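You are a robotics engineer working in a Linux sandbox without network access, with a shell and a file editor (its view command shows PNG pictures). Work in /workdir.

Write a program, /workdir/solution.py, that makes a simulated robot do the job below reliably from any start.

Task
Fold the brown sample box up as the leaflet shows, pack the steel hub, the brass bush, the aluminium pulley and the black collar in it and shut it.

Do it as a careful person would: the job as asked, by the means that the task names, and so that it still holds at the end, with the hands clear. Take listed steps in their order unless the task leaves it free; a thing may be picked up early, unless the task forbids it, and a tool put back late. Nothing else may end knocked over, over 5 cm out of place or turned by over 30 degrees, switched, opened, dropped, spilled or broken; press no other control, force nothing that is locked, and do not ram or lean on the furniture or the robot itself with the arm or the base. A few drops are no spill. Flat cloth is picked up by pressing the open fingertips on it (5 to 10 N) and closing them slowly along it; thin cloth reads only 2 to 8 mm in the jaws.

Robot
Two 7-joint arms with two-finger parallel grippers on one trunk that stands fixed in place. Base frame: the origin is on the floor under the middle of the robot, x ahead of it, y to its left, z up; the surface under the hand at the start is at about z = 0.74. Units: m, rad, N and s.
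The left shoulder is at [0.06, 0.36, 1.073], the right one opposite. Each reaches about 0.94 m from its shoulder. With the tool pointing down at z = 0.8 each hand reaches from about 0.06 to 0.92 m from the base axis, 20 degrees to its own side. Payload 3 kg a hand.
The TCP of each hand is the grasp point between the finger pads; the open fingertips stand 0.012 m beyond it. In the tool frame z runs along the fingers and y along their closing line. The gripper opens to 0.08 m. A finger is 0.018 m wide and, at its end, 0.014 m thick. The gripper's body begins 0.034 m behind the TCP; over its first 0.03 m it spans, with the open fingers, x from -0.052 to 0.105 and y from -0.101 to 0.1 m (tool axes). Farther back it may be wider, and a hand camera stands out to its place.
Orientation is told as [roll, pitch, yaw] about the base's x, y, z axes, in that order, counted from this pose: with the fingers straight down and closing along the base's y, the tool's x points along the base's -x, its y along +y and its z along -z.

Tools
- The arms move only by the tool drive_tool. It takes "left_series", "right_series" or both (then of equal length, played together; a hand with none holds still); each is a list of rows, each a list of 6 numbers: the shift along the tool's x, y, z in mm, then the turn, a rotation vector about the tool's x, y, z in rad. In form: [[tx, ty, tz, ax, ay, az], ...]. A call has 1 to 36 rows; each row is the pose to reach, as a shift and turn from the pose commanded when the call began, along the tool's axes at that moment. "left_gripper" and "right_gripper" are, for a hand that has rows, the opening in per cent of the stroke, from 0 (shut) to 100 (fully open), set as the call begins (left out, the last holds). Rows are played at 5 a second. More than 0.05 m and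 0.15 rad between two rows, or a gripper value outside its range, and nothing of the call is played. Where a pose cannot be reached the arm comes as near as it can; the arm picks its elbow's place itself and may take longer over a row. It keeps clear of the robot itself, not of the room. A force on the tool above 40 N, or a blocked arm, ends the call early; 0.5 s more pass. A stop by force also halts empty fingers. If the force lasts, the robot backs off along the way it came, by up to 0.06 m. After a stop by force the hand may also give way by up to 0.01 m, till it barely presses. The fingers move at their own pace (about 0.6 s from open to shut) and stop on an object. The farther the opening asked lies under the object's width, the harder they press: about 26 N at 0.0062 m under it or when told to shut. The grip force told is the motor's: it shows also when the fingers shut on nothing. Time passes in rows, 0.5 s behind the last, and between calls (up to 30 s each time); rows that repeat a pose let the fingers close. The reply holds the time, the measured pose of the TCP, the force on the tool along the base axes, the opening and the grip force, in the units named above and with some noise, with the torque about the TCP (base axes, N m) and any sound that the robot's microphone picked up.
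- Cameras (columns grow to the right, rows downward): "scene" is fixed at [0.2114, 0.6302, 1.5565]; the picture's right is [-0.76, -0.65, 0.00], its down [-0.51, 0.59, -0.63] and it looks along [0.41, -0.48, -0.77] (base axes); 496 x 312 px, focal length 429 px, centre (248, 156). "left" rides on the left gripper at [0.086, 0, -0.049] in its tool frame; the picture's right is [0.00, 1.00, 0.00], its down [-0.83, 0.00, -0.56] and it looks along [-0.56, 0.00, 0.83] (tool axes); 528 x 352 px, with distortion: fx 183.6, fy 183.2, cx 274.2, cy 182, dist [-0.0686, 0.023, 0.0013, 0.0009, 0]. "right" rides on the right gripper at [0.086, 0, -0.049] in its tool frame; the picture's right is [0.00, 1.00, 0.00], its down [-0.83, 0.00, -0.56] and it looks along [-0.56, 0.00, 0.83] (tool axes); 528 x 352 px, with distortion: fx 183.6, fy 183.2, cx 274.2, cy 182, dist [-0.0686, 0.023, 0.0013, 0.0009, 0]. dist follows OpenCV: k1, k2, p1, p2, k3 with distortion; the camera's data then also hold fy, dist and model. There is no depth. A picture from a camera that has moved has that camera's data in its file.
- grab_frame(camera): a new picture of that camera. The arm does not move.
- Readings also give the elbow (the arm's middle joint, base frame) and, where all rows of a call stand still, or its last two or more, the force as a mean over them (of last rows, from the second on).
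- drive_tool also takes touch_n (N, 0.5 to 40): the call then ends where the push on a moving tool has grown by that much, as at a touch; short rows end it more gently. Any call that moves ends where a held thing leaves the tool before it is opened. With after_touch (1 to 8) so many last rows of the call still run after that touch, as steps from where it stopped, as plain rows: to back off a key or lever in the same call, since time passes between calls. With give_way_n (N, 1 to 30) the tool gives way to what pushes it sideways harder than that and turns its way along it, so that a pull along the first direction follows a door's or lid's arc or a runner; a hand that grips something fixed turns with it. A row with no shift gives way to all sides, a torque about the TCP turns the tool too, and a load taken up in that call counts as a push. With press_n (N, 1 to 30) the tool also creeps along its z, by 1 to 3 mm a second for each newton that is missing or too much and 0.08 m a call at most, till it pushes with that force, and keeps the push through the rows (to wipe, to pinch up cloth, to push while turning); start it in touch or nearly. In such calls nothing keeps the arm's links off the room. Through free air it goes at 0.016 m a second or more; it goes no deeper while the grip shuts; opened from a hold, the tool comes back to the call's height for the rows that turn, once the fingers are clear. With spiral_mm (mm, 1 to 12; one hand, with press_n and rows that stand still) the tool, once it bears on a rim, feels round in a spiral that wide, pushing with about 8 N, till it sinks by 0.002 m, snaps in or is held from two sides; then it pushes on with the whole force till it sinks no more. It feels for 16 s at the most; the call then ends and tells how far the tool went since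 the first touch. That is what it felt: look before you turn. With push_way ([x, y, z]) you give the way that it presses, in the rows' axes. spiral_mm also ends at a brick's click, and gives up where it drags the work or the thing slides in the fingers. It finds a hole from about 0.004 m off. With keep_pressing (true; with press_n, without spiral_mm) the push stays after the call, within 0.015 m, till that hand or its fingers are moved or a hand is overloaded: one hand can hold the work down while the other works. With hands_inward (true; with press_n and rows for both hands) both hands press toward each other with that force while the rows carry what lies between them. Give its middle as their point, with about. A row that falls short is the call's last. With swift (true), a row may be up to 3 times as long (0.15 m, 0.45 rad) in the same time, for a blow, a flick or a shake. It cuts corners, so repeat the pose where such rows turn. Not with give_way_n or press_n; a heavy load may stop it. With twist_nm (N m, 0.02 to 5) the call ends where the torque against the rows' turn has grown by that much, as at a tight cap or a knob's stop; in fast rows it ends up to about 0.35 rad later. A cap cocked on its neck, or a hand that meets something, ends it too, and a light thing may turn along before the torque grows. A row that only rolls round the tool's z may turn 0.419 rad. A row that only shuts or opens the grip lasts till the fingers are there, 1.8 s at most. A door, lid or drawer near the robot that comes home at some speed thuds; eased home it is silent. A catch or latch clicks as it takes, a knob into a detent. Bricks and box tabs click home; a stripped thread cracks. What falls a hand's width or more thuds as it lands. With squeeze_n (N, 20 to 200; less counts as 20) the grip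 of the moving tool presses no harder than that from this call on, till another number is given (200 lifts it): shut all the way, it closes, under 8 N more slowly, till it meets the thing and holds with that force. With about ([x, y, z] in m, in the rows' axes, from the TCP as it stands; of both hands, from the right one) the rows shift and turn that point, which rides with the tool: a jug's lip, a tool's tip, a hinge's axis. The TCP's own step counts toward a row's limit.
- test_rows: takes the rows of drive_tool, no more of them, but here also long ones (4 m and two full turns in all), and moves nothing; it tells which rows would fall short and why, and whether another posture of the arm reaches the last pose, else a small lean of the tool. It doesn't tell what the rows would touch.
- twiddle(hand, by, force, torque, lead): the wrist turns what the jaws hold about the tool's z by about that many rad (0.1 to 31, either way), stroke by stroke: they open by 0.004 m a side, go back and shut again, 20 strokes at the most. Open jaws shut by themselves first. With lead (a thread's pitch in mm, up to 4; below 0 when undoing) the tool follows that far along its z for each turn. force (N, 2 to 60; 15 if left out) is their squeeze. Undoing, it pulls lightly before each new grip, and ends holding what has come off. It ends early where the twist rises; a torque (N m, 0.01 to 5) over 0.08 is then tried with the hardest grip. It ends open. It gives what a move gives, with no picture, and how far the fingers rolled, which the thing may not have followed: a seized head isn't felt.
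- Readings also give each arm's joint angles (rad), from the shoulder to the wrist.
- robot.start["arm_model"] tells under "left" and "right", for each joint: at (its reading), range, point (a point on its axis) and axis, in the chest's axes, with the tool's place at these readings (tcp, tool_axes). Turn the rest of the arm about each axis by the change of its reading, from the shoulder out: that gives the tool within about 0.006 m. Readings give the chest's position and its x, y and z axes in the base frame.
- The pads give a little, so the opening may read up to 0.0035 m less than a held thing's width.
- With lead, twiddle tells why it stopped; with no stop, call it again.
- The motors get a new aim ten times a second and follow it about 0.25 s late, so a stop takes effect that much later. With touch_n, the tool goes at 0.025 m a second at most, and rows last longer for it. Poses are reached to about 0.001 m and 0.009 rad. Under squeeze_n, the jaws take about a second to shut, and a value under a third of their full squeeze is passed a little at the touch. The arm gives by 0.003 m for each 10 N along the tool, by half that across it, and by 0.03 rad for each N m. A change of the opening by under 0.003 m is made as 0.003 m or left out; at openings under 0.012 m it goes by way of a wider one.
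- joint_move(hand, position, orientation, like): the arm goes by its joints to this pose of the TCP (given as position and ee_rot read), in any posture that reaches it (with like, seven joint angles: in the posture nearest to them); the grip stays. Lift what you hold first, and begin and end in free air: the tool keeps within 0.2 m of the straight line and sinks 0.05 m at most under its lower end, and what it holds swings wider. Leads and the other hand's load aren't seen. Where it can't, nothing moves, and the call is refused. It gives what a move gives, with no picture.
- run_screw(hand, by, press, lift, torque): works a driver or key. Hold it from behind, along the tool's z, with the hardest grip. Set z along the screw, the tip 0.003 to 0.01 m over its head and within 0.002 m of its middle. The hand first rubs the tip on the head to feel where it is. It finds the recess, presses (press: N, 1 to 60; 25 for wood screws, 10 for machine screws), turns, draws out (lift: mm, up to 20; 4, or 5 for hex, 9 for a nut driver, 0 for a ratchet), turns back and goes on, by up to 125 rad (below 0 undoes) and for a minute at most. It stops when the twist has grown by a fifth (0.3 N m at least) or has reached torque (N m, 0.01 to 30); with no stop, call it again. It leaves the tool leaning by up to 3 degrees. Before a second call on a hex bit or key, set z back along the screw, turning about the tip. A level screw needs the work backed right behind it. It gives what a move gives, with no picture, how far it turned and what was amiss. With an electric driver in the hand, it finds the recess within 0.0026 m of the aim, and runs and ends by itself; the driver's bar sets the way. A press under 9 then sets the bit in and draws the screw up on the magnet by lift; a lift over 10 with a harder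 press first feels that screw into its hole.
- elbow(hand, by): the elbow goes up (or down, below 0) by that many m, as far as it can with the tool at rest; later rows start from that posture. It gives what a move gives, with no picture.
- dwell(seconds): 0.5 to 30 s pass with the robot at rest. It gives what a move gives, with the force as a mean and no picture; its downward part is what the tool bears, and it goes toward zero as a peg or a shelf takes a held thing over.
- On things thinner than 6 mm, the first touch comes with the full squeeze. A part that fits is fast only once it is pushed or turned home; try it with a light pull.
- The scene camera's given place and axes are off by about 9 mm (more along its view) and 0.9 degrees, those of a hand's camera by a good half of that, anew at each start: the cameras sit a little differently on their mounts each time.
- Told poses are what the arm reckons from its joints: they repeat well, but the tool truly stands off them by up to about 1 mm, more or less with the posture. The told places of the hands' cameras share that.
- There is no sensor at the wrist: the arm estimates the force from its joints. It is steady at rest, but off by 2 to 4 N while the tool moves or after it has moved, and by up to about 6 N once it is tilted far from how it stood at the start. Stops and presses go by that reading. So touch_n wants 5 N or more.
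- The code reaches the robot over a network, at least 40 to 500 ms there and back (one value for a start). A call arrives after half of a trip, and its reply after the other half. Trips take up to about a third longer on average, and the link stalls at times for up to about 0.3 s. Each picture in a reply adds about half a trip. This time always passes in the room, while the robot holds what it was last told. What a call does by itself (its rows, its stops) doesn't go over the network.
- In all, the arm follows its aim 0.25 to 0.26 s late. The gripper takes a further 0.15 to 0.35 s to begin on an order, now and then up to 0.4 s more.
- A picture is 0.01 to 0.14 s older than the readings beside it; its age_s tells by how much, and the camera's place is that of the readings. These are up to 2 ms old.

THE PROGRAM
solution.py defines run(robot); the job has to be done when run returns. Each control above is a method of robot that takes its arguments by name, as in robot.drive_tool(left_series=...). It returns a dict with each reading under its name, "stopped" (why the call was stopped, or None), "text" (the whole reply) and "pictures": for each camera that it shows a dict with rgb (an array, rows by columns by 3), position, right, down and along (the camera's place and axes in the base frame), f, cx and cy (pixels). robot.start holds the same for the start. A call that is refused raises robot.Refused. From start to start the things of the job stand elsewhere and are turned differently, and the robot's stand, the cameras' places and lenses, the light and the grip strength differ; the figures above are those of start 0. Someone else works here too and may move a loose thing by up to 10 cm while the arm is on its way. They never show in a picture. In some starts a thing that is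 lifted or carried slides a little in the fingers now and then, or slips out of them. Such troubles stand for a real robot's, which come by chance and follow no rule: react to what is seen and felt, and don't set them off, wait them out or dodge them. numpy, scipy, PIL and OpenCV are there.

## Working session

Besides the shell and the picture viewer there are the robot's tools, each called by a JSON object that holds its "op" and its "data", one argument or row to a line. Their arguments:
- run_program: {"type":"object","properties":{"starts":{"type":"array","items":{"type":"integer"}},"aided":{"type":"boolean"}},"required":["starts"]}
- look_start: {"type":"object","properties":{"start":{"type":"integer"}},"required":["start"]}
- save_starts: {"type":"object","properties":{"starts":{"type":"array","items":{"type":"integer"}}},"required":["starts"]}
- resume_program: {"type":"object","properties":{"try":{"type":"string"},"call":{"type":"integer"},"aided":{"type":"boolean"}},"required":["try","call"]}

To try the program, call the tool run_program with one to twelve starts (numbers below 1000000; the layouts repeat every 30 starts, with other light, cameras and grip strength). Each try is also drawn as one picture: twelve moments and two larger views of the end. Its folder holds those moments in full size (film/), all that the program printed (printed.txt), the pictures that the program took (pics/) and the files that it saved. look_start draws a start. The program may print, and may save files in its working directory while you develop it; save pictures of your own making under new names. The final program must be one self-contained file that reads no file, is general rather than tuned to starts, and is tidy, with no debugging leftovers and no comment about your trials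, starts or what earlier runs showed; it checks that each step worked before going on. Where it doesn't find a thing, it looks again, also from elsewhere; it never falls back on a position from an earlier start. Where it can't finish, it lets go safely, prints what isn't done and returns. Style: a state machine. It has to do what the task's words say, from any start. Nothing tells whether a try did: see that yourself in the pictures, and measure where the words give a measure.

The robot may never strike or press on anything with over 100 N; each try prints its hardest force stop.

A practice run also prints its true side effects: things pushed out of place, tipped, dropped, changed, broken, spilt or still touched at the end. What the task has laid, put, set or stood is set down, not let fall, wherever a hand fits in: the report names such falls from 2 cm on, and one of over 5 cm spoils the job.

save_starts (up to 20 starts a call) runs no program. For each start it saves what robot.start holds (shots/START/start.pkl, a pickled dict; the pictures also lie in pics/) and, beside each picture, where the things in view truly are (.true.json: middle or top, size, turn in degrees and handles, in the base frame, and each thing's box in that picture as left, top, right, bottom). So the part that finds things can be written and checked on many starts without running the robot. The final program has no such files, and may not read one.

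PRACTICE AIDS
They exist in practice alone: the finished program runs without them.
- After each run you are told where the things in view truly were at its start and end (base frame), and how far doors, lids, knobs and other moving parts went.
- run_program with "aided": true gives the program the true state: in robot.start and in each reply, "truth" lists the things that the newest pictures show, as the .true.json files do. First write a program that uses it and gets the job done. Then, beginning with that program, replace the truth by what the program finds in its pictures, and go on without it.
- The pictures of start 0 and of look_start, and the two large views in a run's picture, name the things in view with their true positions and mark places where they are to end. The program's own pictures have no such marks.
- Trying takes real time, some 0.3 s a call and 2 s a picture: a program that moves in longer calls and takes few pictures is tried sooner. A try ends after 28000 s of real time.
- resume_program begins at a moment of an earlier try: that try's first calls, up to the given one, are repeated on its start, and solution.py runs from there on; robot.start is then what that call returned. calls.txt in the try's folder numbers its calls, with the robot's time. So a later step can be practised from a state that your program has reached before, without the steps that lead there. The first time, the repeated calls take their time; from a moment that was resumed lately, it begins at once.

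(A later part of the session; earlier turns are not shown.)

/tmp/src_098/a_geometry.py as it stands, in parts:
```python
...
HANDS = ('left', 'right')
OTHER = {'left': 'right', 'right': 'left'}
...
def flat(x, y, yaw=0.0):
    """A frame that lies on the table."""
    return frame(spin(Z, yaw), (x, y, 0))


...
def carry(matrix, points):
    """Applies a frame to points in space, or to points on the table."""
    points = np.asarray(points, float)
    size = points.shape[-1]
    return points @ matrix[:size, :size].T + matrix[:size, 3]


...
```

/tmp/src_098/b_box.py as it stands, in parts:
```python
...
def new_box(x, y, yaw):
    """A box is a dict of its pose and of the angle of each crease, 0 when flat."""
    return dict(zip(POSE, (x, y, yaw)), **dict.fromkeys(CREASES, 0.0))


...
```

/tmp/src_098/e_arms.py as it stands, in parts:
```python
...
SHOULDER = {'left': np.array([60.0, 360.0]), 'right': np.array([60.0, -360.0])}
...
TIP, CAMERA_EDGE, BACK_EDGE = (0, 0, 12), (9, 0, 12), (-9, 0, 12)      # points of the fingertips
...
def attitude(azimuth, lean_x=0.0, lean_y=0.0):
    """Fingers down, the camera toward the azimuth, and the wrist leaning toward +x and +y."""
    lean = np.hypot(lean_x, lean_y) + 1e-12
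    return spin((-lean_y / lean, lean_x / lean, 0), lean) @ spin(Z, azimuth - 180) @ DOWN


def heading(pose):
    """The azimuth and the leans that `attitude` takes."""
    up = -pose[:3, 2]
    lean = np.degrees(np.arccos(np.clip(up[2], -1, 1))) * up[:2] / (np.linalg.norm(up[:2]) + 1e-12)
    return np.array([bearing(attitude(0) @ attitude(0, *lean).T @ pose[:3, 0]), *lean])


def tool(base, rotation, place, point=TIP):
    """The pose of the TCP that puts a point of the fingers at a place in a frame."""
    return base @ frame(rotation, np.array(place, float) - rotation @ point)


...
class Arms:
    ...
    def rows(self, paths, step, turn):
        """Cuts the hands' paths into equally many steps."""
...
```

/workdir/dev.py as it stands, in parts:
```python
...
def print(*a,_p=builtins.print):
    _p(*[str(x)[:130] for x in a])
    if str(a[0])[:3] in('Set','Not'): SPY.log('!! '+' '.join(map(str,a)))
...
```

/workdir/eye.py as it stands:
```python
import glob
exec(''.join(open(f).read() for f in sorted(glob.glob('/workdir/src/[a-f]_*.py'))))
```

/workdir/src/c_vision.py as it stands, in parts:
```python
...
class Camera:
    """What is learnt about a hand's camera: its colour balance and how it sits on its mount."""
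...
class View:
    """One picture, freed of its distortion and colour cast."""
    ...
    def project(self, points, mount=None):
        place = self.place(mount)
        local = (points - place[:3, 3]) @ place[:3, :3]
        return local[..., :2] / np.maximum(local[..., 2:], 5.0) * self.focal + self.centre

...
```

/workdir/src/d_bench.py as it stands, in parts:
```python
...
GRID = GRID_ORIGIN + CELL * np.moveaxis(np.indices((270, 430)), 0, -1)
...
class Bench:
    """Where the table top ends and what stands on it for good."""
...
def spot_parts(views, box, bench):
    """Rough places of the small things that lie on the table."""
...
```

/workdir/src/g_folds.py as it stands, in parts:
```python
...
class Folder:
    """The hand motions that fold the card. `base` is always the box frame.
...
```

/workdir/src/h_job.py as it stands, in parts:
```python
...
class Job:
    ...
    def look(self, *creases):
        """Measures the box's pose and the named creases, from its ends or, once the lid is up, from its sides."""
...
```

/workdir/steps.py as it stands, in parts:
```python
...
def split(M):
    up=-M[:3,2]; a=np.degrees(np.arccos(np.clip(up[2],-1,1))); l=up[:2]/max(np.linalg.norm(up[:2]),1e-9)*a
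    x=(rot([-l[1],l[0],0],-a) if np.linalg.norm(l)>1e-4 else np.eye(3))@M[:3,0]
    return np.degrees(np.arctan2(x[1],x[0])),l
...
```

```bash
cd /workdir && cat > v/mock.py <<'E'
import sys,glob,json,io,contextlib; sys.path.insert(0,'/workdir'); sys.path.insert(0,'/workdir/v')
exec(''.join(open(f).read() for f in sorted(glob.glob('/workdir/src/[a-z]_*.py'))))
np.set_printoptions(precision=0,suppress=True,linewidth=200)
class Mock(Arms):
    def __init__(s): s.aim={h:None for h in HANDS}; s.rec=[]; s.reading={'stopped':None}; s.clicks=0
    def pose(s,h): return s.aim[h]
    def force(s,h): return 30*(np.array([s.aim[h][0,0],s.aim[h][1,0],0])+Z)
    def width(s,h): return 9
    def grip_force(s,h): return 0
    def wait(s,t): pass
    def raise_elbow(s,h): pass
    def is_twisted(s): return False
    def play(s,paths,step=0,turn=0,jaws=None,rest=0,**o):
        poses=s.rows({h:p if isinstance(p,list) else [p] for h,p in paths.items()},30,12)
        for k in range(len(next(iter(poses.values())))):
            for h,p in poses.items(): s.aim[h]=p[k]
            s.rec.append(dict(s.aim))
def record(name,yaw,**angles):
    """poses in the box frame"""
    M=Mock(); J=Job.__new__(Job); J.arms=M; J.folder=Folder(M); J.box=new_box(0,0,yaw); J.box.update(angles)
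    J.view=lambda h:None; b=J.base
    M.aim={h:tool(b,attitude(a),p) for h,(a,p) in {'left':(90,(0,260,170)),'right':(-90,(0,-120,170))}.items()}
    globals()['locate']=lambda v,box,c=():(box,1)
    J.get_ready=lambda *a:J.look()
    def verify(*a): J.look(); raise StopIteration
    J.verify=verify
    try: getattr(J,name)()
    except StopIteration: pass
    inv=np.linalg.inv(b); return {h:np.array([inv@r[h] for r in M.rec]) for h in HANDS}
S_=lambda *v:{'left side':v[0],'right side':v[1]}
STEPS=dict(Ls=('fold_sides',{}),Rs=('fold_sides',S_(22,0)),cs=('fold_sides',S_(22,22)),Ef=('fold_ears',S_(85,85)),Eb=('fold_ears',{**S_(85,85),'left front ear':85,'right front ear':85}),
  F=('fold_front',{}),lock=('lock_front',dict(front=32,top=28)),Lw=('fold_wings',{}),Rw=('fold_wings',{'left wing':90}),Fl=('fold_flap',{}),B=('fold_back',{}),shut=('shut',dict(back=43,flap=58)))
REC={k:record(n,-30,**a) for k,(n,a) in STEPS.items()}
BODY=np.array([(x,y,z,1) for x,y,z in [(105,20,-34),(105,-20,-34),(105,0,-75),(32,100,-34),(32,-100,-34),(-32,100,-34),(-32,-100,-34),(-52,0,-34),(0,54,12),(0,-54,12),(65,0,-180),(-65,0,-180),(0,65,-180),(0,-65,-180)]],float)
def leaflet(s):
    for c in ('scene','left','right'):
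        t=json.load(open(f'/workdir/shots/{s}/pics/000_{c}.true.json')); t=t if isinstance(t,list) else t.get('things',t)
        for x in t:
            if x['name']=='leaflet': return flat(1000*x['centre'][0],1000*x['centre'][1],x['yaw']+90)
def leaf_gap(L,p):
    q=carry(np.linalg.inv(L),p); dx=(-96.5+0.5*np.minimum(q[...,2],265)-q[...,0])*0.9; dy=np.abs(q[...,1])-210
    return np.where((dx>0)&(dy>0),np.hypot(dx,dy),np.maximum(dx,dy))
def chains(h,P):
    z=P[:,:3,2]; W=P[:,:3,3]-210*z; s=np.array([*SHOULDER[h],333.]); u=s-W; u[:,2]=0; u-=z*(u*z).sum(1,keepdims=True); u/=np.linalg.norm(u,axis=1,keepdims=True); C=W+88*u
    v=s-W; v-=z*(v*z).sum(1,keepdims=True); far=719-np.linalg.norm(W+88*v/np.linalg.norm(v,axis=1,keepdims=True)-s,axis=1)
    L=np.linalg.norm(C-s,axis=1,keepdims=True); Lc=np.minimum(L,719); t=(326.6**2-392.8**2+Lc*Lc)/(2*Lc); e=(C-s)/L; n=Z-e*e[:,2:]; n/=np.linalg.norm(n,axis=1,keepdims=True)
    return W,C,s+t*e+np.sqrt(np.maximum(326.6**2-t*t,0))*n,far,L[:,0]-215
def line(a,b,n): return a[:,None]+(b-a)[:,None]*np.linspace(0,1,n)[:,None]
def margins(k,pose):
    B=flat(*pose); P={h:B@REC[k][h] for h in HANDS}; ch={h:chains(h,P[h]) for h in HANDS}; o={}
    o['far']=min(ch[h][3].min() for h in HANDS); o['near']=min(ch[h][4].min() for h in HANDS)
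    g=[]
    for h in HANDS:
        Q=P[OTHER[h]]; W,C,E=ch[h][:3]; fore=line(C,C+0.5*(E-C),5)
        at=lambda *p:(Q@np.array([*p,1.]))[:,:3]
        for pts,r in ((line(at(0,-66,-75),at(0,66,-75),5),147),(line(at(0,0,-110),at(0,0,-182),3),175)):
            g.append(np.linalg.norm(fore[:,:,None]-pts[:,None],axis=-1).min()-r)
    o['arm']=min(g); o['pts']=np.concatenate([(P[h]@BODY.T)[:,:3].transpose(0,2,1).reshape(-1,3) for h in HANDS])
    return o
if __name__=='__main__':
    print({k:len(v['left']) for k,v in REC.items()}); print([ (s,) for s in range(30) if leaflet(s) is None])
    for s,T,L in ((13,(524,48),(440,-112)),(5,(524,0),(484,-280)),(6,(564,8),(516,-280)),(21,(428,48),(436,-200)),(2,(444,48),(388,-104)),(10,(612,48),(556,-144)),(20,(572,-16),(532,-136))):
        o=''
        for i,k in enumerate(STEPS):
            m=margins(k,(*T,-25) if i<7 else (*L,-35)); lg=leaf_gap(leaflet(s),m['pts']).min() if leaflet(s) is not None else 99
            o+=f" {k}:"+''.join(f"{n[0]}{v:.0f}" for n,v in (('far',m['far']),('near',m['near']),('arm',m['arm']),('leaf',lg)) if v<20)
        print(s,o)
E
python3 v/mock.py
```

```text
{'Ls': 64, 'Rs': 68, 'cs': 64, 'Ef': 136, 'Eb': 137, 'F': 73, 'lock': 91, 'Lw': 93, 'Rw': 96, 'Fl': 89, 'B': 86, 'shut': 95}
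[(0,), (1,), (3,), (8,), (9,), (10,), (12,), (13,), (14,), (16,), (17,), (18,), (19,), (21,), (22,), (23,), (24,), (25,), (27,), (29,)]
13  Ls: Rs: cs:a-12 Ef: Eb:a6 F:a2 lock: Lw:a16 Rw:a14 Fl:a-18 B: shut:n-43
5  Ls: Rs:l18 cs:a-17 Ef: Eb:a11l-21 F:a-4 lock: Lw:a-5 Rw:a-7 Fl:a-2l-2 B: shut:n10a-3l-6
6  Ls: Rs:a19 cs:a-19 Ef: Eb:f12a8l-24 F:a-5 lock: Lw:a-6 Rw:a-8 Fl:a-4 B: shut:a-4l15
21  Ls: Rs: cs:a-4 Ef: Eb:n-4a13 F:a10 lock: Lw:n18a6 Rw:n18a4 Fl:n18a-7 B:n18 shut:n-55a17
2  Ls: Rs: cs:a-5 Ef: Eb:n9a11 F:a8 lock: Lw:n8 Rw:n8a18 Fl:n8a-16 B:n8 shut:n-90
10  Ls: Rs:f9 cs:a-18 Ef: Eb:f-16a0 F:a-4 lock: Lw:a6 Rw:f-10a5 Fl:a-20 B: shut:f18a20
20  Ls:a18 Rs:a16 cs:a-22 Ef: Eb:f-5a10 F:a-8 lock: Lw:a8 Rw:f8a6 Fl:a-20l-4 B: shut:l-8
```

```bash
cd /workdir && cat > v/ext.py <<'E'
from mock import *
for i,k in enumerate(STEPS):
    o=k.ljust(5)
    for yaw in (-15,-25,-35,-45,-55):
        c=np.array([0,0] if i<7 else [0,196]); org=np.array([540,45])-carry(flat(0,0,yaw),c)
        m=margins(k,(*org,yaw)); p=m['pts']; e=p[:,0]-0.5*np.minimum(p[:,2],265)-540; j=e.argmax()
        o+=f" | {e.max():.0f} a{m['arm']:.0f} f{m['far']:.0f}"
        if yaw==(-25 if i<7 else -35):
            n=len(REC[k]['left'])*len(BODY); h=HANDS[j//n]; P=REC[k][h][j%n//len(BODY)]; w=f"  {h[0]} tip{carry(P,TIP)} {heading(P)} pt{j%len(BODY)}"
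    print(o,w)
E
python3 v/ext.py; python3 - <<'E'
import pickle,glob,re,numpy as np,sys
sys.path.insert(0,'/workdir')
from eye import *
best={}
for f in sorted(glob.glob('/workdir/runs/0[89]*_start*/state_*.pkl')):
    s=int(re.search(r'start(\d+)',f)[1])%30
    try: st=pickle.load(open(f,'rb'))
    except Exception: continue
    if st.get('bench') and 'rooms' in st['bench']: best[s]=st['bench']
for s,b in sorted(best.items()):
    m,r=b['margins'],b['rooms']; x0=GRID[m>0][:,0].min(); sel=(r<=0)&(GRID[...,1]>-150)&(GRID[...,1]<450)
    f=lambda y:int(GRID[:,0,0][(r[:,int((y+760)/4)]<=0)].min(initial=1200)-x0)
    print(s,x0,GRID[m>0][:,1].min(),[f(y) for y in (-150,-100,-50,0,50,100,150,200,250,300,350)])
pickle.dump(best,open('/workdir/v/benches.pkl','wb'))
E
```

```text
Ls    | 104 a12 f205 | 106 a28 f208 | 141 a44 f166 | 169 a60 f127 | 202 a56 f92   l tip[  0. 260. 170.] [90. -0. -0.] pt3
Rs    | 232 a11 f54 | 222 a24 f73 | 206 a37 f95 | 184 a49 f120 | 202 a40 f92   r tip[144.   1.   2.] [5. 5. 4.] pt1
cs    | 227 a-29 f74 | 215 a-13 f93 | 196 a1 f115 | 175 a16 f127 | 202 a30 f92   r tip[150.   0.   4.] [ 0. -0. -0.] pt1
Ef    | 193 a45 f125 | 163 a30 f160 | 168 a16 f166 | 182 a2 f127 | 204 a-15 f92   r tip[ 128. -113.   11.] [ 0. 14. -0.] pt1
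Eb    | 252 a18 f69 | 259 a5 f49 | 258 a-9 f33 | 249 a-22 f21 | 248 a-35 f14   l tip[128. 113.  11.] [ 0. 14.  0.] pt1
F     | 187 a-13 f95 | 176 a0 f112 | 168 a14 f131 | 182 a29 f127 | 204 a43 f92   r tip[126.   0.  36.] [ 0. -0. -0.] pt1
lock  | 122 a48 f228 | 148 a35 f208 | 168 a22 f166 | 182 a9 f127 | 204 a-4 f92   l tip[ -0. 160.   2.] [90. -0. -0.] pt3
Lw    | 147 a-11 f102 | 143 a3 f114 | 134 a16 f128 | 121 a30 f142 | 119 a43 f158   r tip[ 43. 207.   4.] [ 0. 14. -0.] pt1
Rw    | 221 a-12 f55 | 214 a1 f72 | 200 a14 f92 | 182 a28 f114 | 171 a42 f137   r tip[130. 208.   2.] [5. 5. 4.] pt1
Fl    | 121 a10 f204 | 139 a-3 f208 | 155 a-17 f186 | 166 a-31 f165 | 185 a-44 f145   l tip[ -1. 315.   2.] [96.  3.  5.] pt3
B     | 124 a91 f233 | 146 a107 f194 | 164 a119 f152 | 176 a124 f111 | 183 a124 f74   l tip[ -0. 319.  24.] [-90.  -0.  40.] pt6
shut  | 73 a-10 f191 | 112 a12 f196 | 147 a31 f149 | 178 a49 f104 | 202 a68 f63   l tip[ -0. 343.  77.] [180.  -0.  40.] pt5
1 364.0 -404.0 [600, 600, 592, 504, 500, 500, 500, 500, 500, 500, 504]
2 260.0 -456.0 [684, 684, 680, 680, 476, 464, 456, 444, 436, 424, 416]
4 260.0 -452.0 [700, 512, 504, 500, 500, 496, 496, 496, 496, 608, 688]
5 364.0 -408.0 [592, 592, 592, 496, 384, 380, 392, 404, 416, 428, 440]
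6 412.0 -404.0 [560, 560, 548, 512, 384, 380, 380, 384, 384, 388, 388]
9 316.0 -352.0 [644, 640, 640, 452, 348, 348, 356, 368, 380, 388, 400]
10 456.0 -404.0 [500, 500, 496, 496, 496, 464, 460, 468, 476, 484, 492]
13 316.0 -404.0 [640, 640, 640, 640, 636, 468, 460, 448, 440, 428, 420]
14 412.0 -356.0 [528, 528, 528, 428, 400, 408, 416, 424, 432, 440, 448]
16 412.0 -356.0 [552, 552, 548, 548, 548, 548, 548, 416, 388, 380, 376]
17 412.0 -356.0 [544, 544, 544, 544, 544, 496, 484, 468, 456, 440, 428]
20 412.0 -408.0 [540, 540, 540, 540, 540, 540, 496, 380, 380, 392, 400]
21 260.0 -356.0 [700, 700, 700, 700, 700, 452, 424, 420, 416, 416, 416]
```

```bash
cd /workdir && for s in 9 14 17 5; do echo "-- $s"; grep -n "^#\|!!\|->" runs/099_start$s/trace.txt | grep -v "look err\|calib" | cut -c1-130 | head -24; done
```

```text
-- 9
1:# [0] == survey 
17:# [25] == lay_blank  [[460.0, 8.0], [556.0, -200.0]]
22:# [31] spots 970 2 963 4
24:# [33] part aluminium pulley [-1.4 -0.8]
29:   aluminium pulley -> [ 576. -169.   22.]
31:   aluminium pulley -> [ 576. -169.   41.]
33:   aluminium pulley -> [ 681. -303.   41.]
35:   aluminium pulley -> [ 681. -303.   22.]
37:   aluminium pulley -> [ 681. -303.   10.]
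43:# [47] part steel hub [-0.4 -0.4]
48:   steel hub -> [ 704. -156.   22.]
50:   steel hub -> [ 704. -156.   41.]
52:   steel hub -> [ 768. -224.   41.]
54:   steel hub -> [ 769. -223.   22.]
56:   steel hub -> [ 769. -223.   10.]
65:!! Setback while laying the blank ready: the right hand could not get to its place
69:# [66] == lay_blank  [[460.0, 8.0], [556.0, -200.0]]
74:# [72] spots 579 619 658 608
79:!! Setback while laying the blank ready: the right hand could not get to its place
81:# [77] == lay_blank  [[460.0, 8.0], [556.0, -200.0]]
86:# [83] spots 579 619 658 608
91:!! Setback while laying the blank ready: the right hand could not get to its place
93:!! Not done: laying the blank ready, folding the sides up, turning the ears in, folding the front wall up, locking the inner wa
94:# [88] end  clicks0 [ 459.3 -259.9   10. ] [  91.3 -330.5   10. ] [ 406.3 -367.4   10. ] [ 108.8 -163.1    8. ]
-- 14
1:# [0] == survey 
18:# [26] == lay_blank  [[572.0, 0.0], [508.0, -112.0]]
23:# [32] spots 857 1 4 1
25:# [34] part aluminium pulley [-0.2  0.4]
30:   aluminium pulley -> [ 576. -236.   21.]
32:   aluminium pulley -> [ 576. -236.   40.]
34:   aluminium pulley -> [ 584. -261.   41.]
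36:   aluminium pulley -> [ 584. -260.   21.]
38:   aluminium pulley -> [ 584. -261.   10.]
44:# [48] part brass bush [-0.2  0. ]
49:   brass bush -> [724. -28.  22.]
51:   brass bush -> [725. -28.  41.]
53:   brass bush -> [768. -92.  41.]
55:   brass bush -> [768. -92.  21.]
57:   brass bush -> [768. -92.  11.]
63:# [62] part steel hub [-0.4  0. ]
68:   steel hub -> [756. 102.  22.]
70:   steel hub -> [756. 102.  38.]
72:   steel hub -> [ 717. -148.   41.]
74:   steel hub -> [ 716. -148.   21.]
76:   steel hub -> [ 716. -148.   10.]
85:!! Setback while laying the blank ready: the right hand could not get to its place
89:# [81] == lay_blank  [[572.0, 0.0], [508.0, -112.0]]
94:# [87] spots 1051 0 4 0
-- 17
1:# [0] == survey 
17:# [25] == lay_blank  [[588.0, 48.0], [524.0, -112.0]]
23:# [32] spots 960 3 4 1
25:# [34] part aluminium pulley [-0.2 -1.6]
30:   aluminium pulley -> [ 485. -177.   22.]
32:   aluminium pulley -> [ 485. -177.   41.]
34:   aluminium pulley -> [ 464. -243.   41.]
36:   aluminium pulley -> [ 464. -243.   22.]
38:   aluminium pulley -> [ 464. -243.   10.]
44:# [48] part steel hub [-0.4 -0.8]
49:   steel hub -> [712. -96.  22.]
51:   steel hub -> [712. -95.  41.]
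53:   steel hub -> [ 740. -131.   40.]
55:   steel hub -> [ 740. -131.   21.]
57:   steel hub -> [ 740. -131.   10.]
63:# [62] part black collar [-0.2 -1. ]
68:   black collar -> [651.  -2.  20.]
70:   black collar -> [652.  -2.  40.]
72:   black collar -> [ 685. -183.   39.]
74:   black collar -> [ 684. -182.   20.]
76:   black collar -> [ 685. -182.    9.]
85:!! Setback while laying the blank ready: the right hand could not get to its place
89:# [81] == lay_blank  [[588.0, 48.0], [524.0, -112.0]]
94:# [87] spots 978 4 1 2
-- 5
1:# [0] == survey 
17:# [25] == lay_blank  [[524.0, 0.0], [484.0, -280.0]]
23:# [32] spots 2 2 4 1
25:# [34] part black collar [-1.  -1.2]
30:   black collar -> [ 670. -180.   20.]
32:   black collar -> [ 670. -180.   39.]
34:   black collar -> [ 752. -247.   39.]
36:   black collar -> [ 752. -247.   20.]
38:   black collar -> [ 752. -247.    9.]
44:# [48] part aluminium pulley [-0.2  0. ]
49:   aluminium pulley -> [ 755. -117.   22.]
51:   aluminium pulley -> [ 754. -117.   41.]
53:   aluminium pulley -> [ 800. -183.   41.]
55:   aluminium pulley -> [ 800. -183.   22.]
57:   aluminium pulley -> [ 800. -183.   10.]
63:# [62] part brass bush [ 1.  -0.6]
64:   brass bush -> [ 559. -149.   10.]
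72:# [70] part None None
73:!! Setback while laying the blank ready: the part is not where it was seen
77:# [73] == lay_blank  [[524.0, 0.0], [484.0, -280.0]]
83:# [80] spots 3 2 1 3
85:# [82] part brass bush [-0.6 -0.2]
90:   brass bush -> [ 558. -149.   22.]
92:   brass bush -> [ 559. -149.   41.]
```

```bash
cd /workdir && sed -n '/^class Camera/,/^def silhouette/p' src/c_vision.py | head -70; cat > v/spot.py <<'E'
import sys,pickle; sys.path.insert(0,'/workdir')
from eye import *
np.set_printoptions(precision=0,suppress=True,linewidth=200)
def cases(run):
    R=pickle.load(open(f'/workdir/runs/{run}/rec.pkl','rb')); sts=sorted(glob.glob(f'/workdir/runs/{run}/state_*.pkl'),key=lambda f:int(f.split('_')[-1][:-4]))
    st=pickle.load(open(sts[-1],'rb')); b=Bench.__new__(Bench); vars(b).update(st['bench'])
    for r in R:
        if r['kind']=='locate' and len(r['pics'])==2 and r['pics'][0][1]['position'][2]>1.15 and r['n']>25 and len(r['parts'])==4:
            V=[]
            for h,p in r['pics']:
                c=Camera(); c.balance,c.mount=r['cams'][h]; V.append(View(c,p))
            yield r,V,b
if __name__=='__main__':
    tiles=[]
    for run in sys.argv[1:]:
        for k,(r,V,b) in enumerate(cases(run)):
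            P=spot_parts(V,r['true'],b); T=np.array([p[:2] for p in r['parts'].values()])
            D=np.linalg.norm(np.array(P).reshape(-1,1,2)-T,axis=-1)
            false=[p for p,d in zip(P,D) if d.min()>12]; missed=[(n[:5],t) for n,t,d in zip(r['parts'],T,D.T) if not len(d) or d.min()>12]
            if false or missed:
                print(run,r['n'],'false',*false,'missed',*missed)
                if k==0 or not tiles:
                    im=np.hstack([p['rgb'][...,::-1] for _,p in r['pics']]).copy()
                    for i,v in enumerate(V):
                        for p in false: u=v.project(np.array([*p,12.])); cv2.circle(im,(int(u[0])+528*i,int(u[1])),8,(0,0,255),1)
                    tiles.append(im)
    if tiles: cv2.imwrite('/workdir/v/t.png',np.vstack(tiles[:3]))
E
python3 v/spot.py 099_start{9,14,17,1,2,5,6,10,20,21} | cut -c1-200
```

```text
class Camera:
    """What is learnt about a hand's camera: its colour balance and how it sits on its mount."""

    def __init__(self):
        self.balance = None
        self.mount = np.zeros(6)


class View:
    """One picture, freed of its distortion and colour cast."""

    def __init__(self, camera, picture):
        self.camera = camera
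        self.told = frame(np.column_stack([picture[axis] for axis in ('right', 'down', 'along')]),
                          1000 * np.array(picture['position']) - TABLE_TOP)
        self.focal = np.array([picture['f'], picture['fy']])
        self.centre = np.array([picture['cx'], picture['cy']]) - 0.5
        lens = np.array([[self.focal[0], 0, self.centre[0]], [0, self.focal[1], self.centre[1]], [0, 0, 1]])
        rgb = cv2.undistort(picture['rgb'].astype(np.float32), lens, np.array(picture['dist'], float)) + 2
        if camera.balance is None:
            camera.balance = self.finger_colour(rgb)
        self.rgb = cv2.GaussianBlur(rgb / camera.balance, (0, 0), 0.6)
        red, blue = self.rgb[..., 0], self.rgb[..., 2]
        self.tint = (red - blue) / (red + blue)
        self.shade = np.log(self.rgb.mean(axis=2))
        smooth = cv2.GaussianBlur(self.tint, (0, 0), 1.0)
        self.evidence = (smooth > CARD_TINT).astype(np.float32) - (smooth < TABLE_TINT)

    def finger_colour(self, rgb):
        """The colour of the grey links of the open fingers, which serves as white."""
        patches = []
        for side in (-1, 1):
            u, v = (self.centre + self.focal * (0.80 * side, 0.75)).astype(int)
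            patches.append(rgb[v - 10:v + 10, u - 10:u + 10].reshape(-1, 3))
        pixels = np.concatenate(patches)
        return np.median(pixels / pixels.mean(axis=1, keepdims=True), axis=0).astype(np.float32)

    def place(self, mount=None):
        mount = self.camera.mount if mount is None else mount
        return self.told @ frame(Rotation.from_rotvec(mount[3:], degrees=True).as_matrix(), mount[:3])

    def project(self, points, mount=None):
        place = self.place(mount)
        local = (points - place[:3, 3]) @ place[:3, :3]
        return local[..., :2] / np.maximum(local[..., 2:], 5.0) * self.focal + self.centre

    def holds(self, pixels, border=0):
        limit = np.array(self.tint.shape[::-1]) - 1 - border
        return ((pixels >= border) & (pixels <= limit)).all(axis=-1)


def sample(image, pixels):
    return cv2.remap(image, pixels.astype(np.float32), None, cv2.INTER_LINEAR, borderMode=cv2.BORDER_REPLICATE)


def silhouette(view, box):
099_start9 28 false [676. 956.] [636. 956.] missed ('brass', array([ 403., -143.])) ('black', array([485.,   4.]))
099_start9 31 false [672. 956.] [632. 956.] missed ('brass', array([ 403., -143.])) ('black', array([485.,   4.]))
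099_start9 69 false [756. 516.] [772. 552.] [788. 588.] [800. 524.] missed ('steel', array([ 769., -223.])) ('brass', array([ 403., -143.])) ('alumi', array([ 678., -301.])) ('black', array([485.,   4
099_start9 72 false [756. 516.] [772. 552.] [788. 588.] [800. 524.] missed ('steel', array([ 769., -223.])) ('brass', array([ 403., -143.])) ('alumi', array([ 678., -301.])) ('black', array([485.,   4
099_start9 80 false [756. 516.] [772. 552.] [788. 588.] [800. 524.] missed ('steel', array([ 769., -223.])) ('brass', array([ 403., -143.])) ('alumi', array([ 678., -301.])) ('black', array([485.,   4
099_start9 83 false [756. 516.] [772. 552.] [788. 588.] [800. 524.] missed ('steel', array([ 769., -223.])) ('brass', array([ 403., -143.])) ('alumi', array([ 678., -301.])) ('black', array([485.,   4
099_start14 26 false [684. 956.] [ 592. -236.] [740. -32.] missed ('brass', array([725., -28.])) ('alumi', array([ 577., -236.])) ('black', array([ 526., -103.]))
099_start14 29 false [684. 956.] missed ('black', array([ 526., -103.]))
099_start14 32 false [684. 956.] missed ('black', array([ 526., -103.]))
099_start14 84 false [684. 956.] missed ('black', array([ 526., -103.]))
099_start14 87 false [684. 956.] missed ('black', array([ 526., -103.]))
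099_start14 100 false [684. 956.] missed ('black', array([ 526., -103.]))
099_start14 103 false [684. 956.] missed ('black', array([ 526., -103.]))
099_start17 29 false [696. 956.] missed ('brass', array([541., -10.]))
099_start17 32 false [696. 956.] missed ('brass', array([541., -10.]))
099_start17 84 false [696. 956.] missed ('black', array([ 685., -182.]))
099_start17 87 false [696. 956.] missed ('brass', array([541., -10.]))
099_start17 100 false [692. 956.] missed ('brass', array([541., -10.]))
099_start17 103 false [696. 956.] missed ('black', array([ 685., -182.]))
099_start2 504 false [668. 832.] [628. 832.] [500. 832.] missed ('steel', array([382., -64.])) ('brass', array([ 445., -103.])) ('alumi', array([ 414., -152.]))
099_start5 303 false [548. 348.] [560. 388.] [568. 428.] [576. 468.] missed ('steel', array([ 816., -287.])) ('brass', array([ 700., -300.])) ('alumi', array([ 800., -183.])) ('black', array([ 752., -
099_start5 306 false [548. 348.] [560. 388.] [568. 428.] [576. 468.] missed ('steel', array([ 816., -287.])) ('brass', array([ 700., -300.])) ('alumi', array([ 800., -183.])) ('black', array([ 752., -
099_start5 319 false [548. 348.] [560. 388.] [568. 428.] [576. 468.] missed ('steel', array([ 816., -287.])) ('brass', array([ 700., -300.])) ('alumi', array([ 800., -183.])) ('black', array([ 752., -
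```

View /workdir/v/t.png

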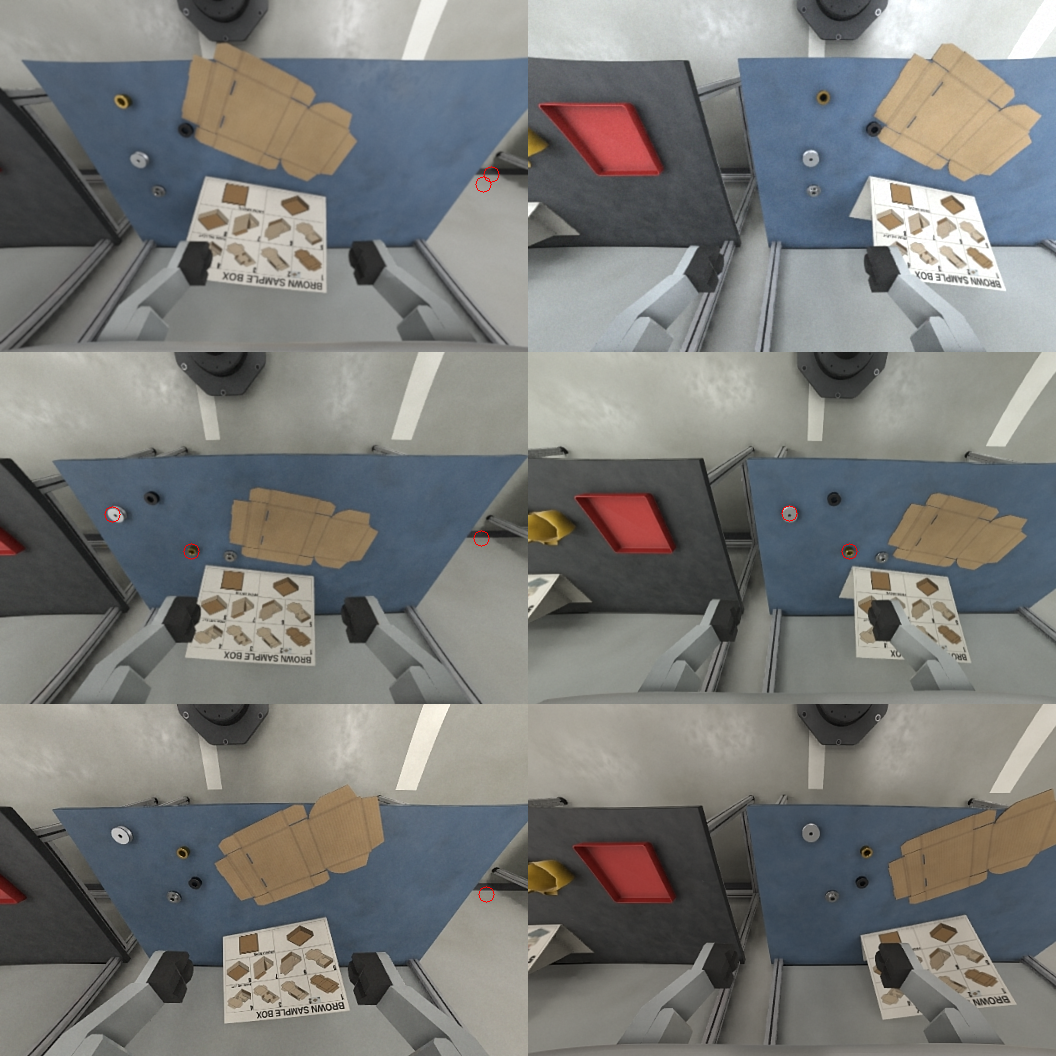

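```bash
cd /workdir && grep -n "==\|look err" runs/099_start2/trace.txt | tail -12 | cut -c1-150; awk '/== shut/{f=1} f' runs/099_start2/trace.txt | head -22 | cut -c1-210
```

```text
408:# [433] == pack Ls89 Rs89 Lf90 Rf90 Lb86 Rb85 F90 Top80 In99 B44 Lw92 Rw95 Fl58
410:# [436] look err(-0.4,-1.2,0.0) fit0.62 B44-2
417:# [443] look err(0.8,-2.4,0.1) fit0.96 
486:# [496] look err(-0.4,-0.9,0.2) fit0.62 B44-2
496:# [504] look err(0.3,-2.5,0.4) fit0.97 
521:# [524] look err(-0.7,-0.9,0.1) fit0.64 B43-1
528:# [527] == shut Ls89 Rs89 Lf90 Rf90 Lb86 Rb85 F90 Top80 In99 B42 Lw92 Rw95 Fl58
532:# [532] look err(-0.5,-1.0,0.1) fit0.67 B43-4 Lid-0+3
558:# [547] == shut Ls89 Rs89 Lf90 Rf90 Lb86 Rb85 F90 Top80 In99 B43 Lw92 Rw95 Fl70
566:# [558] look err(-0.8,-0.5,-0.2) fit0.67 B43-4 Lid0+2
586:# [572] == shut Ls89 Rs89 Lf90 Rf90 Lb86 Rb85 F90 Top80 In100 B37 Lw92 Rw95 Fl72
592:# [581] look err(-0.7,-0.5,0.1) fit0.68 B37-3 Lid-0+2
# [527] == shut Ls89 Rs89 Lf90 Rf90 Lb86 Rb85 F90 Top80 In99 B42 Lw92 Rw95 Fl58
528 t1328 look:1330/rise:716 R(-0.0,19.5,178.9)F(-0,0,-0)w80 |  
529 t1330 views_from:1305/fly:670 L(-125.9,61.0,210.9)F(-1,1,-0)w80 R(39.8,26.2,182.5)F(-2,-1,-1)w80 |   arm can: row 10 (row 10: the arm would meet the other arm; short by 0.03 m and 0.052 rad) [ 0.3 -0.2  0.7
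530 t1334 views_from:1305/fly:670 L(-120.9,38.6,190.3)F(-1,1,-0)w80 R(118.6,39.1,190.1)F(-1,-1,-2)w80 | B43 
# [532] look err(-0.5,-1.0,0.1) fit0.67 B43-4 Lid-0+3
   steel hub -> [395. -46.  13.]
   brass bush -> [451. -94.  13.]
   aluminium pulley -> [ 417. -141.   13.]
   black collar -> [359. -47.  17.]
533 t1340 shut_lid:1196/fly:670 L(-22.9,329.8,61.5)F(0,-1,0)w60 el81j-0.4,0.6 R(6.2,-80.4,82.3)F(-2,1,0)w56 | B24 Lid-3 Fl46 
534 t1341 shut_lid:1196/fly:670 L(-23.7,331.2,63.6)F(-2,-1,1)w60 el81j-0.4,0.6 |  
535 t1342 shut_lid:1198/press:720 R(5.6,-80.2,59.1)F(-2,0,1)w56 |  
536 t1346 shut_lid:1198/press:722 R(5.9,-80.8,52.9)F(-1,1,0)w56 |  
537 t1348 shut_lid:1198/press:728 R(6.1,-80.4,50.3)F(-2,0,5)w56 |  
538 t1350 shut_lid:1198/press:728 R(6.1,-80.1,50.0)F(-3,-1,15)w56 |  
539 t1350 shut_lid:1198/press:728 R(6.2,-79.7,49.8)F(-3,-2,18)w55 | Lf91 
   steel hub -> [394. -51.  13.]
   brass bush -> [449. -99.  13.]
   aluminium pulley -> [ 415. -146.   13.]
   black collar -> [357. -52.  17.]
540 t1352 shut_lid:1199/fly:670 L(-19.7,250.3,58.8)F(0,2,3)w60 el89j-0.3,0.6 | Rf91 F91 B19 Lid-1 Fl134 
541 t1360 shut:1610/shut_lid:1201 L(-9.3,109.4,152.8)F(-3,2,7)w60 | B68 Lid4 Fl72 
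```

```bash
cd /workdir && awk '/== fold_sides/{f=1} f' runs/099_start1/trace.txt | grep -v "press:\|feel_edge\|views_from" | awk '/== fold_ears/{s=1} /== fold_front/{s=0} !s' | head -60 | cut -c1-170
```

```text
# [154] == fold_sides 
# [157] look err(-0.4,0.3,0.0) fit0.90 Ls0-0 Rs0-1
158 t329 fold_panel:981/fly:670 L(-160.3,0.3,100.3)F(0,1,0)w80 R(39.4,-21.4,102.6)F(1,1,-1)w80 er-60j0.1,0.5 |  
159 t330 fold_panel:981/fly:670 L(-160.4,-0.4,49.7)F(-1,-0,1)w80 R(39.3,-21.1,52.6)F(0,1,0)w80 er-62j0.2,0.4 |  
160 t332 hold_down:914/fly:670 R(39.4,-21.3,32.8)F(-0,1,-1)w56 er-62j0.2,0.4 |  
177 t372 fold_panel:985/lift_edge:973 L(-143.5,-0.4,3.3)F(-11,4,0)w32 | Ls10 
178 t380 fold_panel:985/lift_edge:973 L(-142.9,-1.4,3.1)F(-6,1,-1)w32 | Ls14 
179 t386 fold_panel:985/lift_edge:974 L(-126.1,-1.3,30.4)F(-5,1,-2)w32 | Ls54 
180 t388 fold_panel:985/lift_edge:975 L(-163.4,-1.8,45.0)F(0,0,-0)w32 | Ls24 
181 t390 fold_panel:988/rise:716 L(-160.1,-0.8,87.6)F(1,0,0)w32 R(36.1,-21.9,88.3)F(-0,0,-2)w56 |  
# [184] look err(-0.4,0.5,0.1) fit0.88 Ls24-2
185 t400 fold_panel:981/fly:670 L(-40.5,21.8,103.1)F(1,-1,-0)w80 el79j-0.3,0.7 R(159.3,0.2,99.5)F(-1,2,-1)w80 er-76j0.1,0.5 |  
186 t402 fold_panel:981/fly:670 L(-40.2,21.8,52.8)F(1,-0,1)w80 el91j-0.2,0.7 R(159.0,0.7,50.6)F(-1,1,-1)w80 er-77j0.1,0.5 |  
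187 t403 hold_down:914/fly:670 L(-40.6,21.7,33.0)F(1,1,0)w56 el94j-0.2,0.6 |  
201 t439 fold_panel:985/lift_edge:973 R(143.2,-0.6,4.7)F(12,-1,-2)w32 | Rs11 
202 t447 fold_panel:985/lift_edge:973 R(142.2,0.1,4.4)F(11,0,-2)w31 | Rs15 
203 t452 fold_panel:985/lift_edge:974 R(124.0,0.2,31.4)F(5,-1,-1)w32 | Rs56 
204 t455 fold_panel:985/lift_edge:975 R(155.4,1.6,45.0)F(0,-1,-2)w32 | Rs26 
205 t457 fold_panel:988/rise:716 L(-40.1,21.6,88.0)F(-0,-0,1)w56 R(156.1,1.2,88.2)F(-2,0,-0)w32 |  
# [208] look err(-0.3,0.3,0.1) fit0.84 Rs26-1
209 t467 crease:1010/fly:670 L(-149.9,-0.1,80.2)F(1,1,0)w70 R(149.7,-0.3,79.5)F(0,-2,-0)w70 er-77j0.1,0.5 | B-0 
210 t472 fold_sides:1531/crease:1012 L(-143.9,-0.2,8.7)F(0,1,2)w70 R(143.3,0.8,8.8)F(0,-0,-2)w70 |  
211 t480 fold_sides:1531/crease:1013 L(-124.2,0.6,28.7)F(-5,-0,-1)w70 R(121.8,-0.1,29.2)F(3,2,-2)w70 | Ls55 Rs58 
212 t482 fold_sides:1531/crease:1013 L(-120.0,0.3,31.3)F(-5,1,-0)w70 R(117.1,0.5,32.2)F(5,2,-2)w70 | Ls60 Rs65 
213 t485 fold_sides:1531/crease:1014 L(-97.0,0.3,34.4)F(-5,1,2)w70 R(96.6,0.5,34.9)F(5,2,-2)w70 | Ls90 Rs91 
214 t490 fold_sides:1531/crease:1016 R(119.3,-0.7,9.6)F(4,-0,1)w70 | Ls126 Rs64 
215 t495 fold_sides:1531/crease:1018 L(-56.6,-1.5,24.7)F(-11,2,23)w70 | Ls147 Rs82 Lf-21 Lb-21 
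216 t502 fold_sides:1531/crease:1018 R(77.0,0.8,18.8)F(3,-1,6)w70 | Ls154 Rs135 Lf-50 Lb-50 
217 t513 crease:1019/wait:596 | Rs136 Lf-52 Rf-2 Lb-53 Rb-3 
218 t520 fold_sides:1531/crease:1020 L(-132.5,-2.4,90.1)F(-1,1,0)w70 R(145.4,-3.5,89.5)F(-0,2,-2)w70 | Ls92 Rs81 Lf-28 Rf-1 Lb-29 Rb-1 
# [221] look err(-0.1,0.5,-0.2) fit0.82 Ls92+1 Rs81+2
# [267] == fold_front Ls87 Rs77 Lf84 Rf83 Lb85 Rb84
# [270] look err(-0.6,0.2,-0.1) fit0.93 F0-0 Ls87+2 Rs77+2
271 t704 set_sides:1028/fly:670 L(-126.2,0.0,80.5)F(1,0,2)w70 R(124.5,-0.3,79.7)F(-1,1,-2)w70 er-95j0.0,0.6 | B-0 
272 t708 fold_front:1550/set_sides:1029 L(-114.3,0.6,36.1)F(0,1,1)w70 R(113.1,0.1,36.3)F(1,0,0)w70 |  
273 t710 fold_front:1550/set_sides:1030 L(-97.5,-0.7,36.3)F(-1,1,-0)w70 R(106.7,0.0,35.9)F(-0,-2,-1)w70 | Ls89 Rs79 
274 t715 fold_front:1550/set_sides:1031 L(-121.7,-0.8,89.5)F(-0,1,0)w70 R(130.1,-0.4,89.5)F(-1,1,-1)w70 |  
275 t719 raise_front:1076/fly:670 L(4.2,159.8,100.0)F(0,1,0)w70 el111j-0.5,0.8 R(5.6,-195.2,99.8)F(1,0,-1)w70 |  
276 t720 raise_elbow:688/<lambda>:1680 el66j-0.2,0.5 |  left hand out of reach, approached as far as the arm can: row 1
277 t722 hold_down:914/fly:670 L(4.2,159.4,29.7)F(-0,2,1)w80 el74j-0.1,0.4 |  
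290 t750 fold_front:1551/raise_front:1080 R(4.5,-190.1,2.3)F(2,-6,3)w80 | F1 
291 t758 fold_front:1551/raise_front:1082 R(4.0,-154.5,68.3)F(-1,-3,-1)w80 | F24 Top29 In14 
292 t760 fold_front:1551/raise_front:1084 R(3.7,-130.8,72.9)F(-0,-3,-0)w80 | F23 Top56 
293 t766 raise_front:1085/wait:596 | Top58 In12 
294 t768 fold_front:1551/raise_front:1084 R(3.3,-106.7,73.1)F(0,0,-1)w80 | F7 Top36 In-1 
295 t774 raise_front:1085/wait:596 |  
296 t777 fold_front:1551/raise_front:1086 R(3.9,-172.4,99.8)F(0,2,-2)w80 |  
297 t780 raise_front:1087/rise:716 L(3.3,158.4,88.3)F(-0,1,-1)w80 |  
# [300] look err(1.1,0.9,0.4) fit0.74 F7+4
!! Setback while folding the front wall up: the front stands at 11 degrees
301 t784 run:1270/withdraw:1288 R(4.2,-121.9,169.9)F(0,2,-3)w80 |  
302 t787 run:1270/withdraw:1289 R(4.1,-122.3,240.2)F(-1,3,-4)w80 |  
303 t789 run:1270/withdraw:1288 L(2.6,258.1,170.0)F(0,1,1)w80 |  
304 t791 run:1270/withdraw:1289 L(3.0,258.5,240.5)F(1,1,0)w80 |  
305 t793 run:1270/withdraw:1290 L(-27.4,321.7,300.6)F(1,0,0)w80 R(33.9,-185.1,299.9)F(-0,1,-2)w80 |  
# [305] == fold_front Ls89 Rs79 Lf84 Rf83 Lb84 Rb84 F7 Top36
# [308] look err(-0.4,0.8,0.1) fit0.87 F7+4 Ls89+2 Rs79+2
309 t801 set_sides:1028/fly:670 L(-125.9,1.1,80.4)F(1,1,1)w70 R(125.0,-0.1,80.0)F(-0,1,1)w70 er-96j0.0,0.6 |  
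310 t804 fold_front:1550/set_sides:1029 L(-113.9,1.0,36.1)F(-1,-0,1)w70 R(113.3,-0.2,35.6)F(3,2,-1)w70 |  
311 t807 fold_front:1550/set_sides:1030 L(-97.5,-0.5,35.9)F(-0,0,-0)w70 R(106.7,0.3,35.9)F(0,2,-1)w70 |  
```

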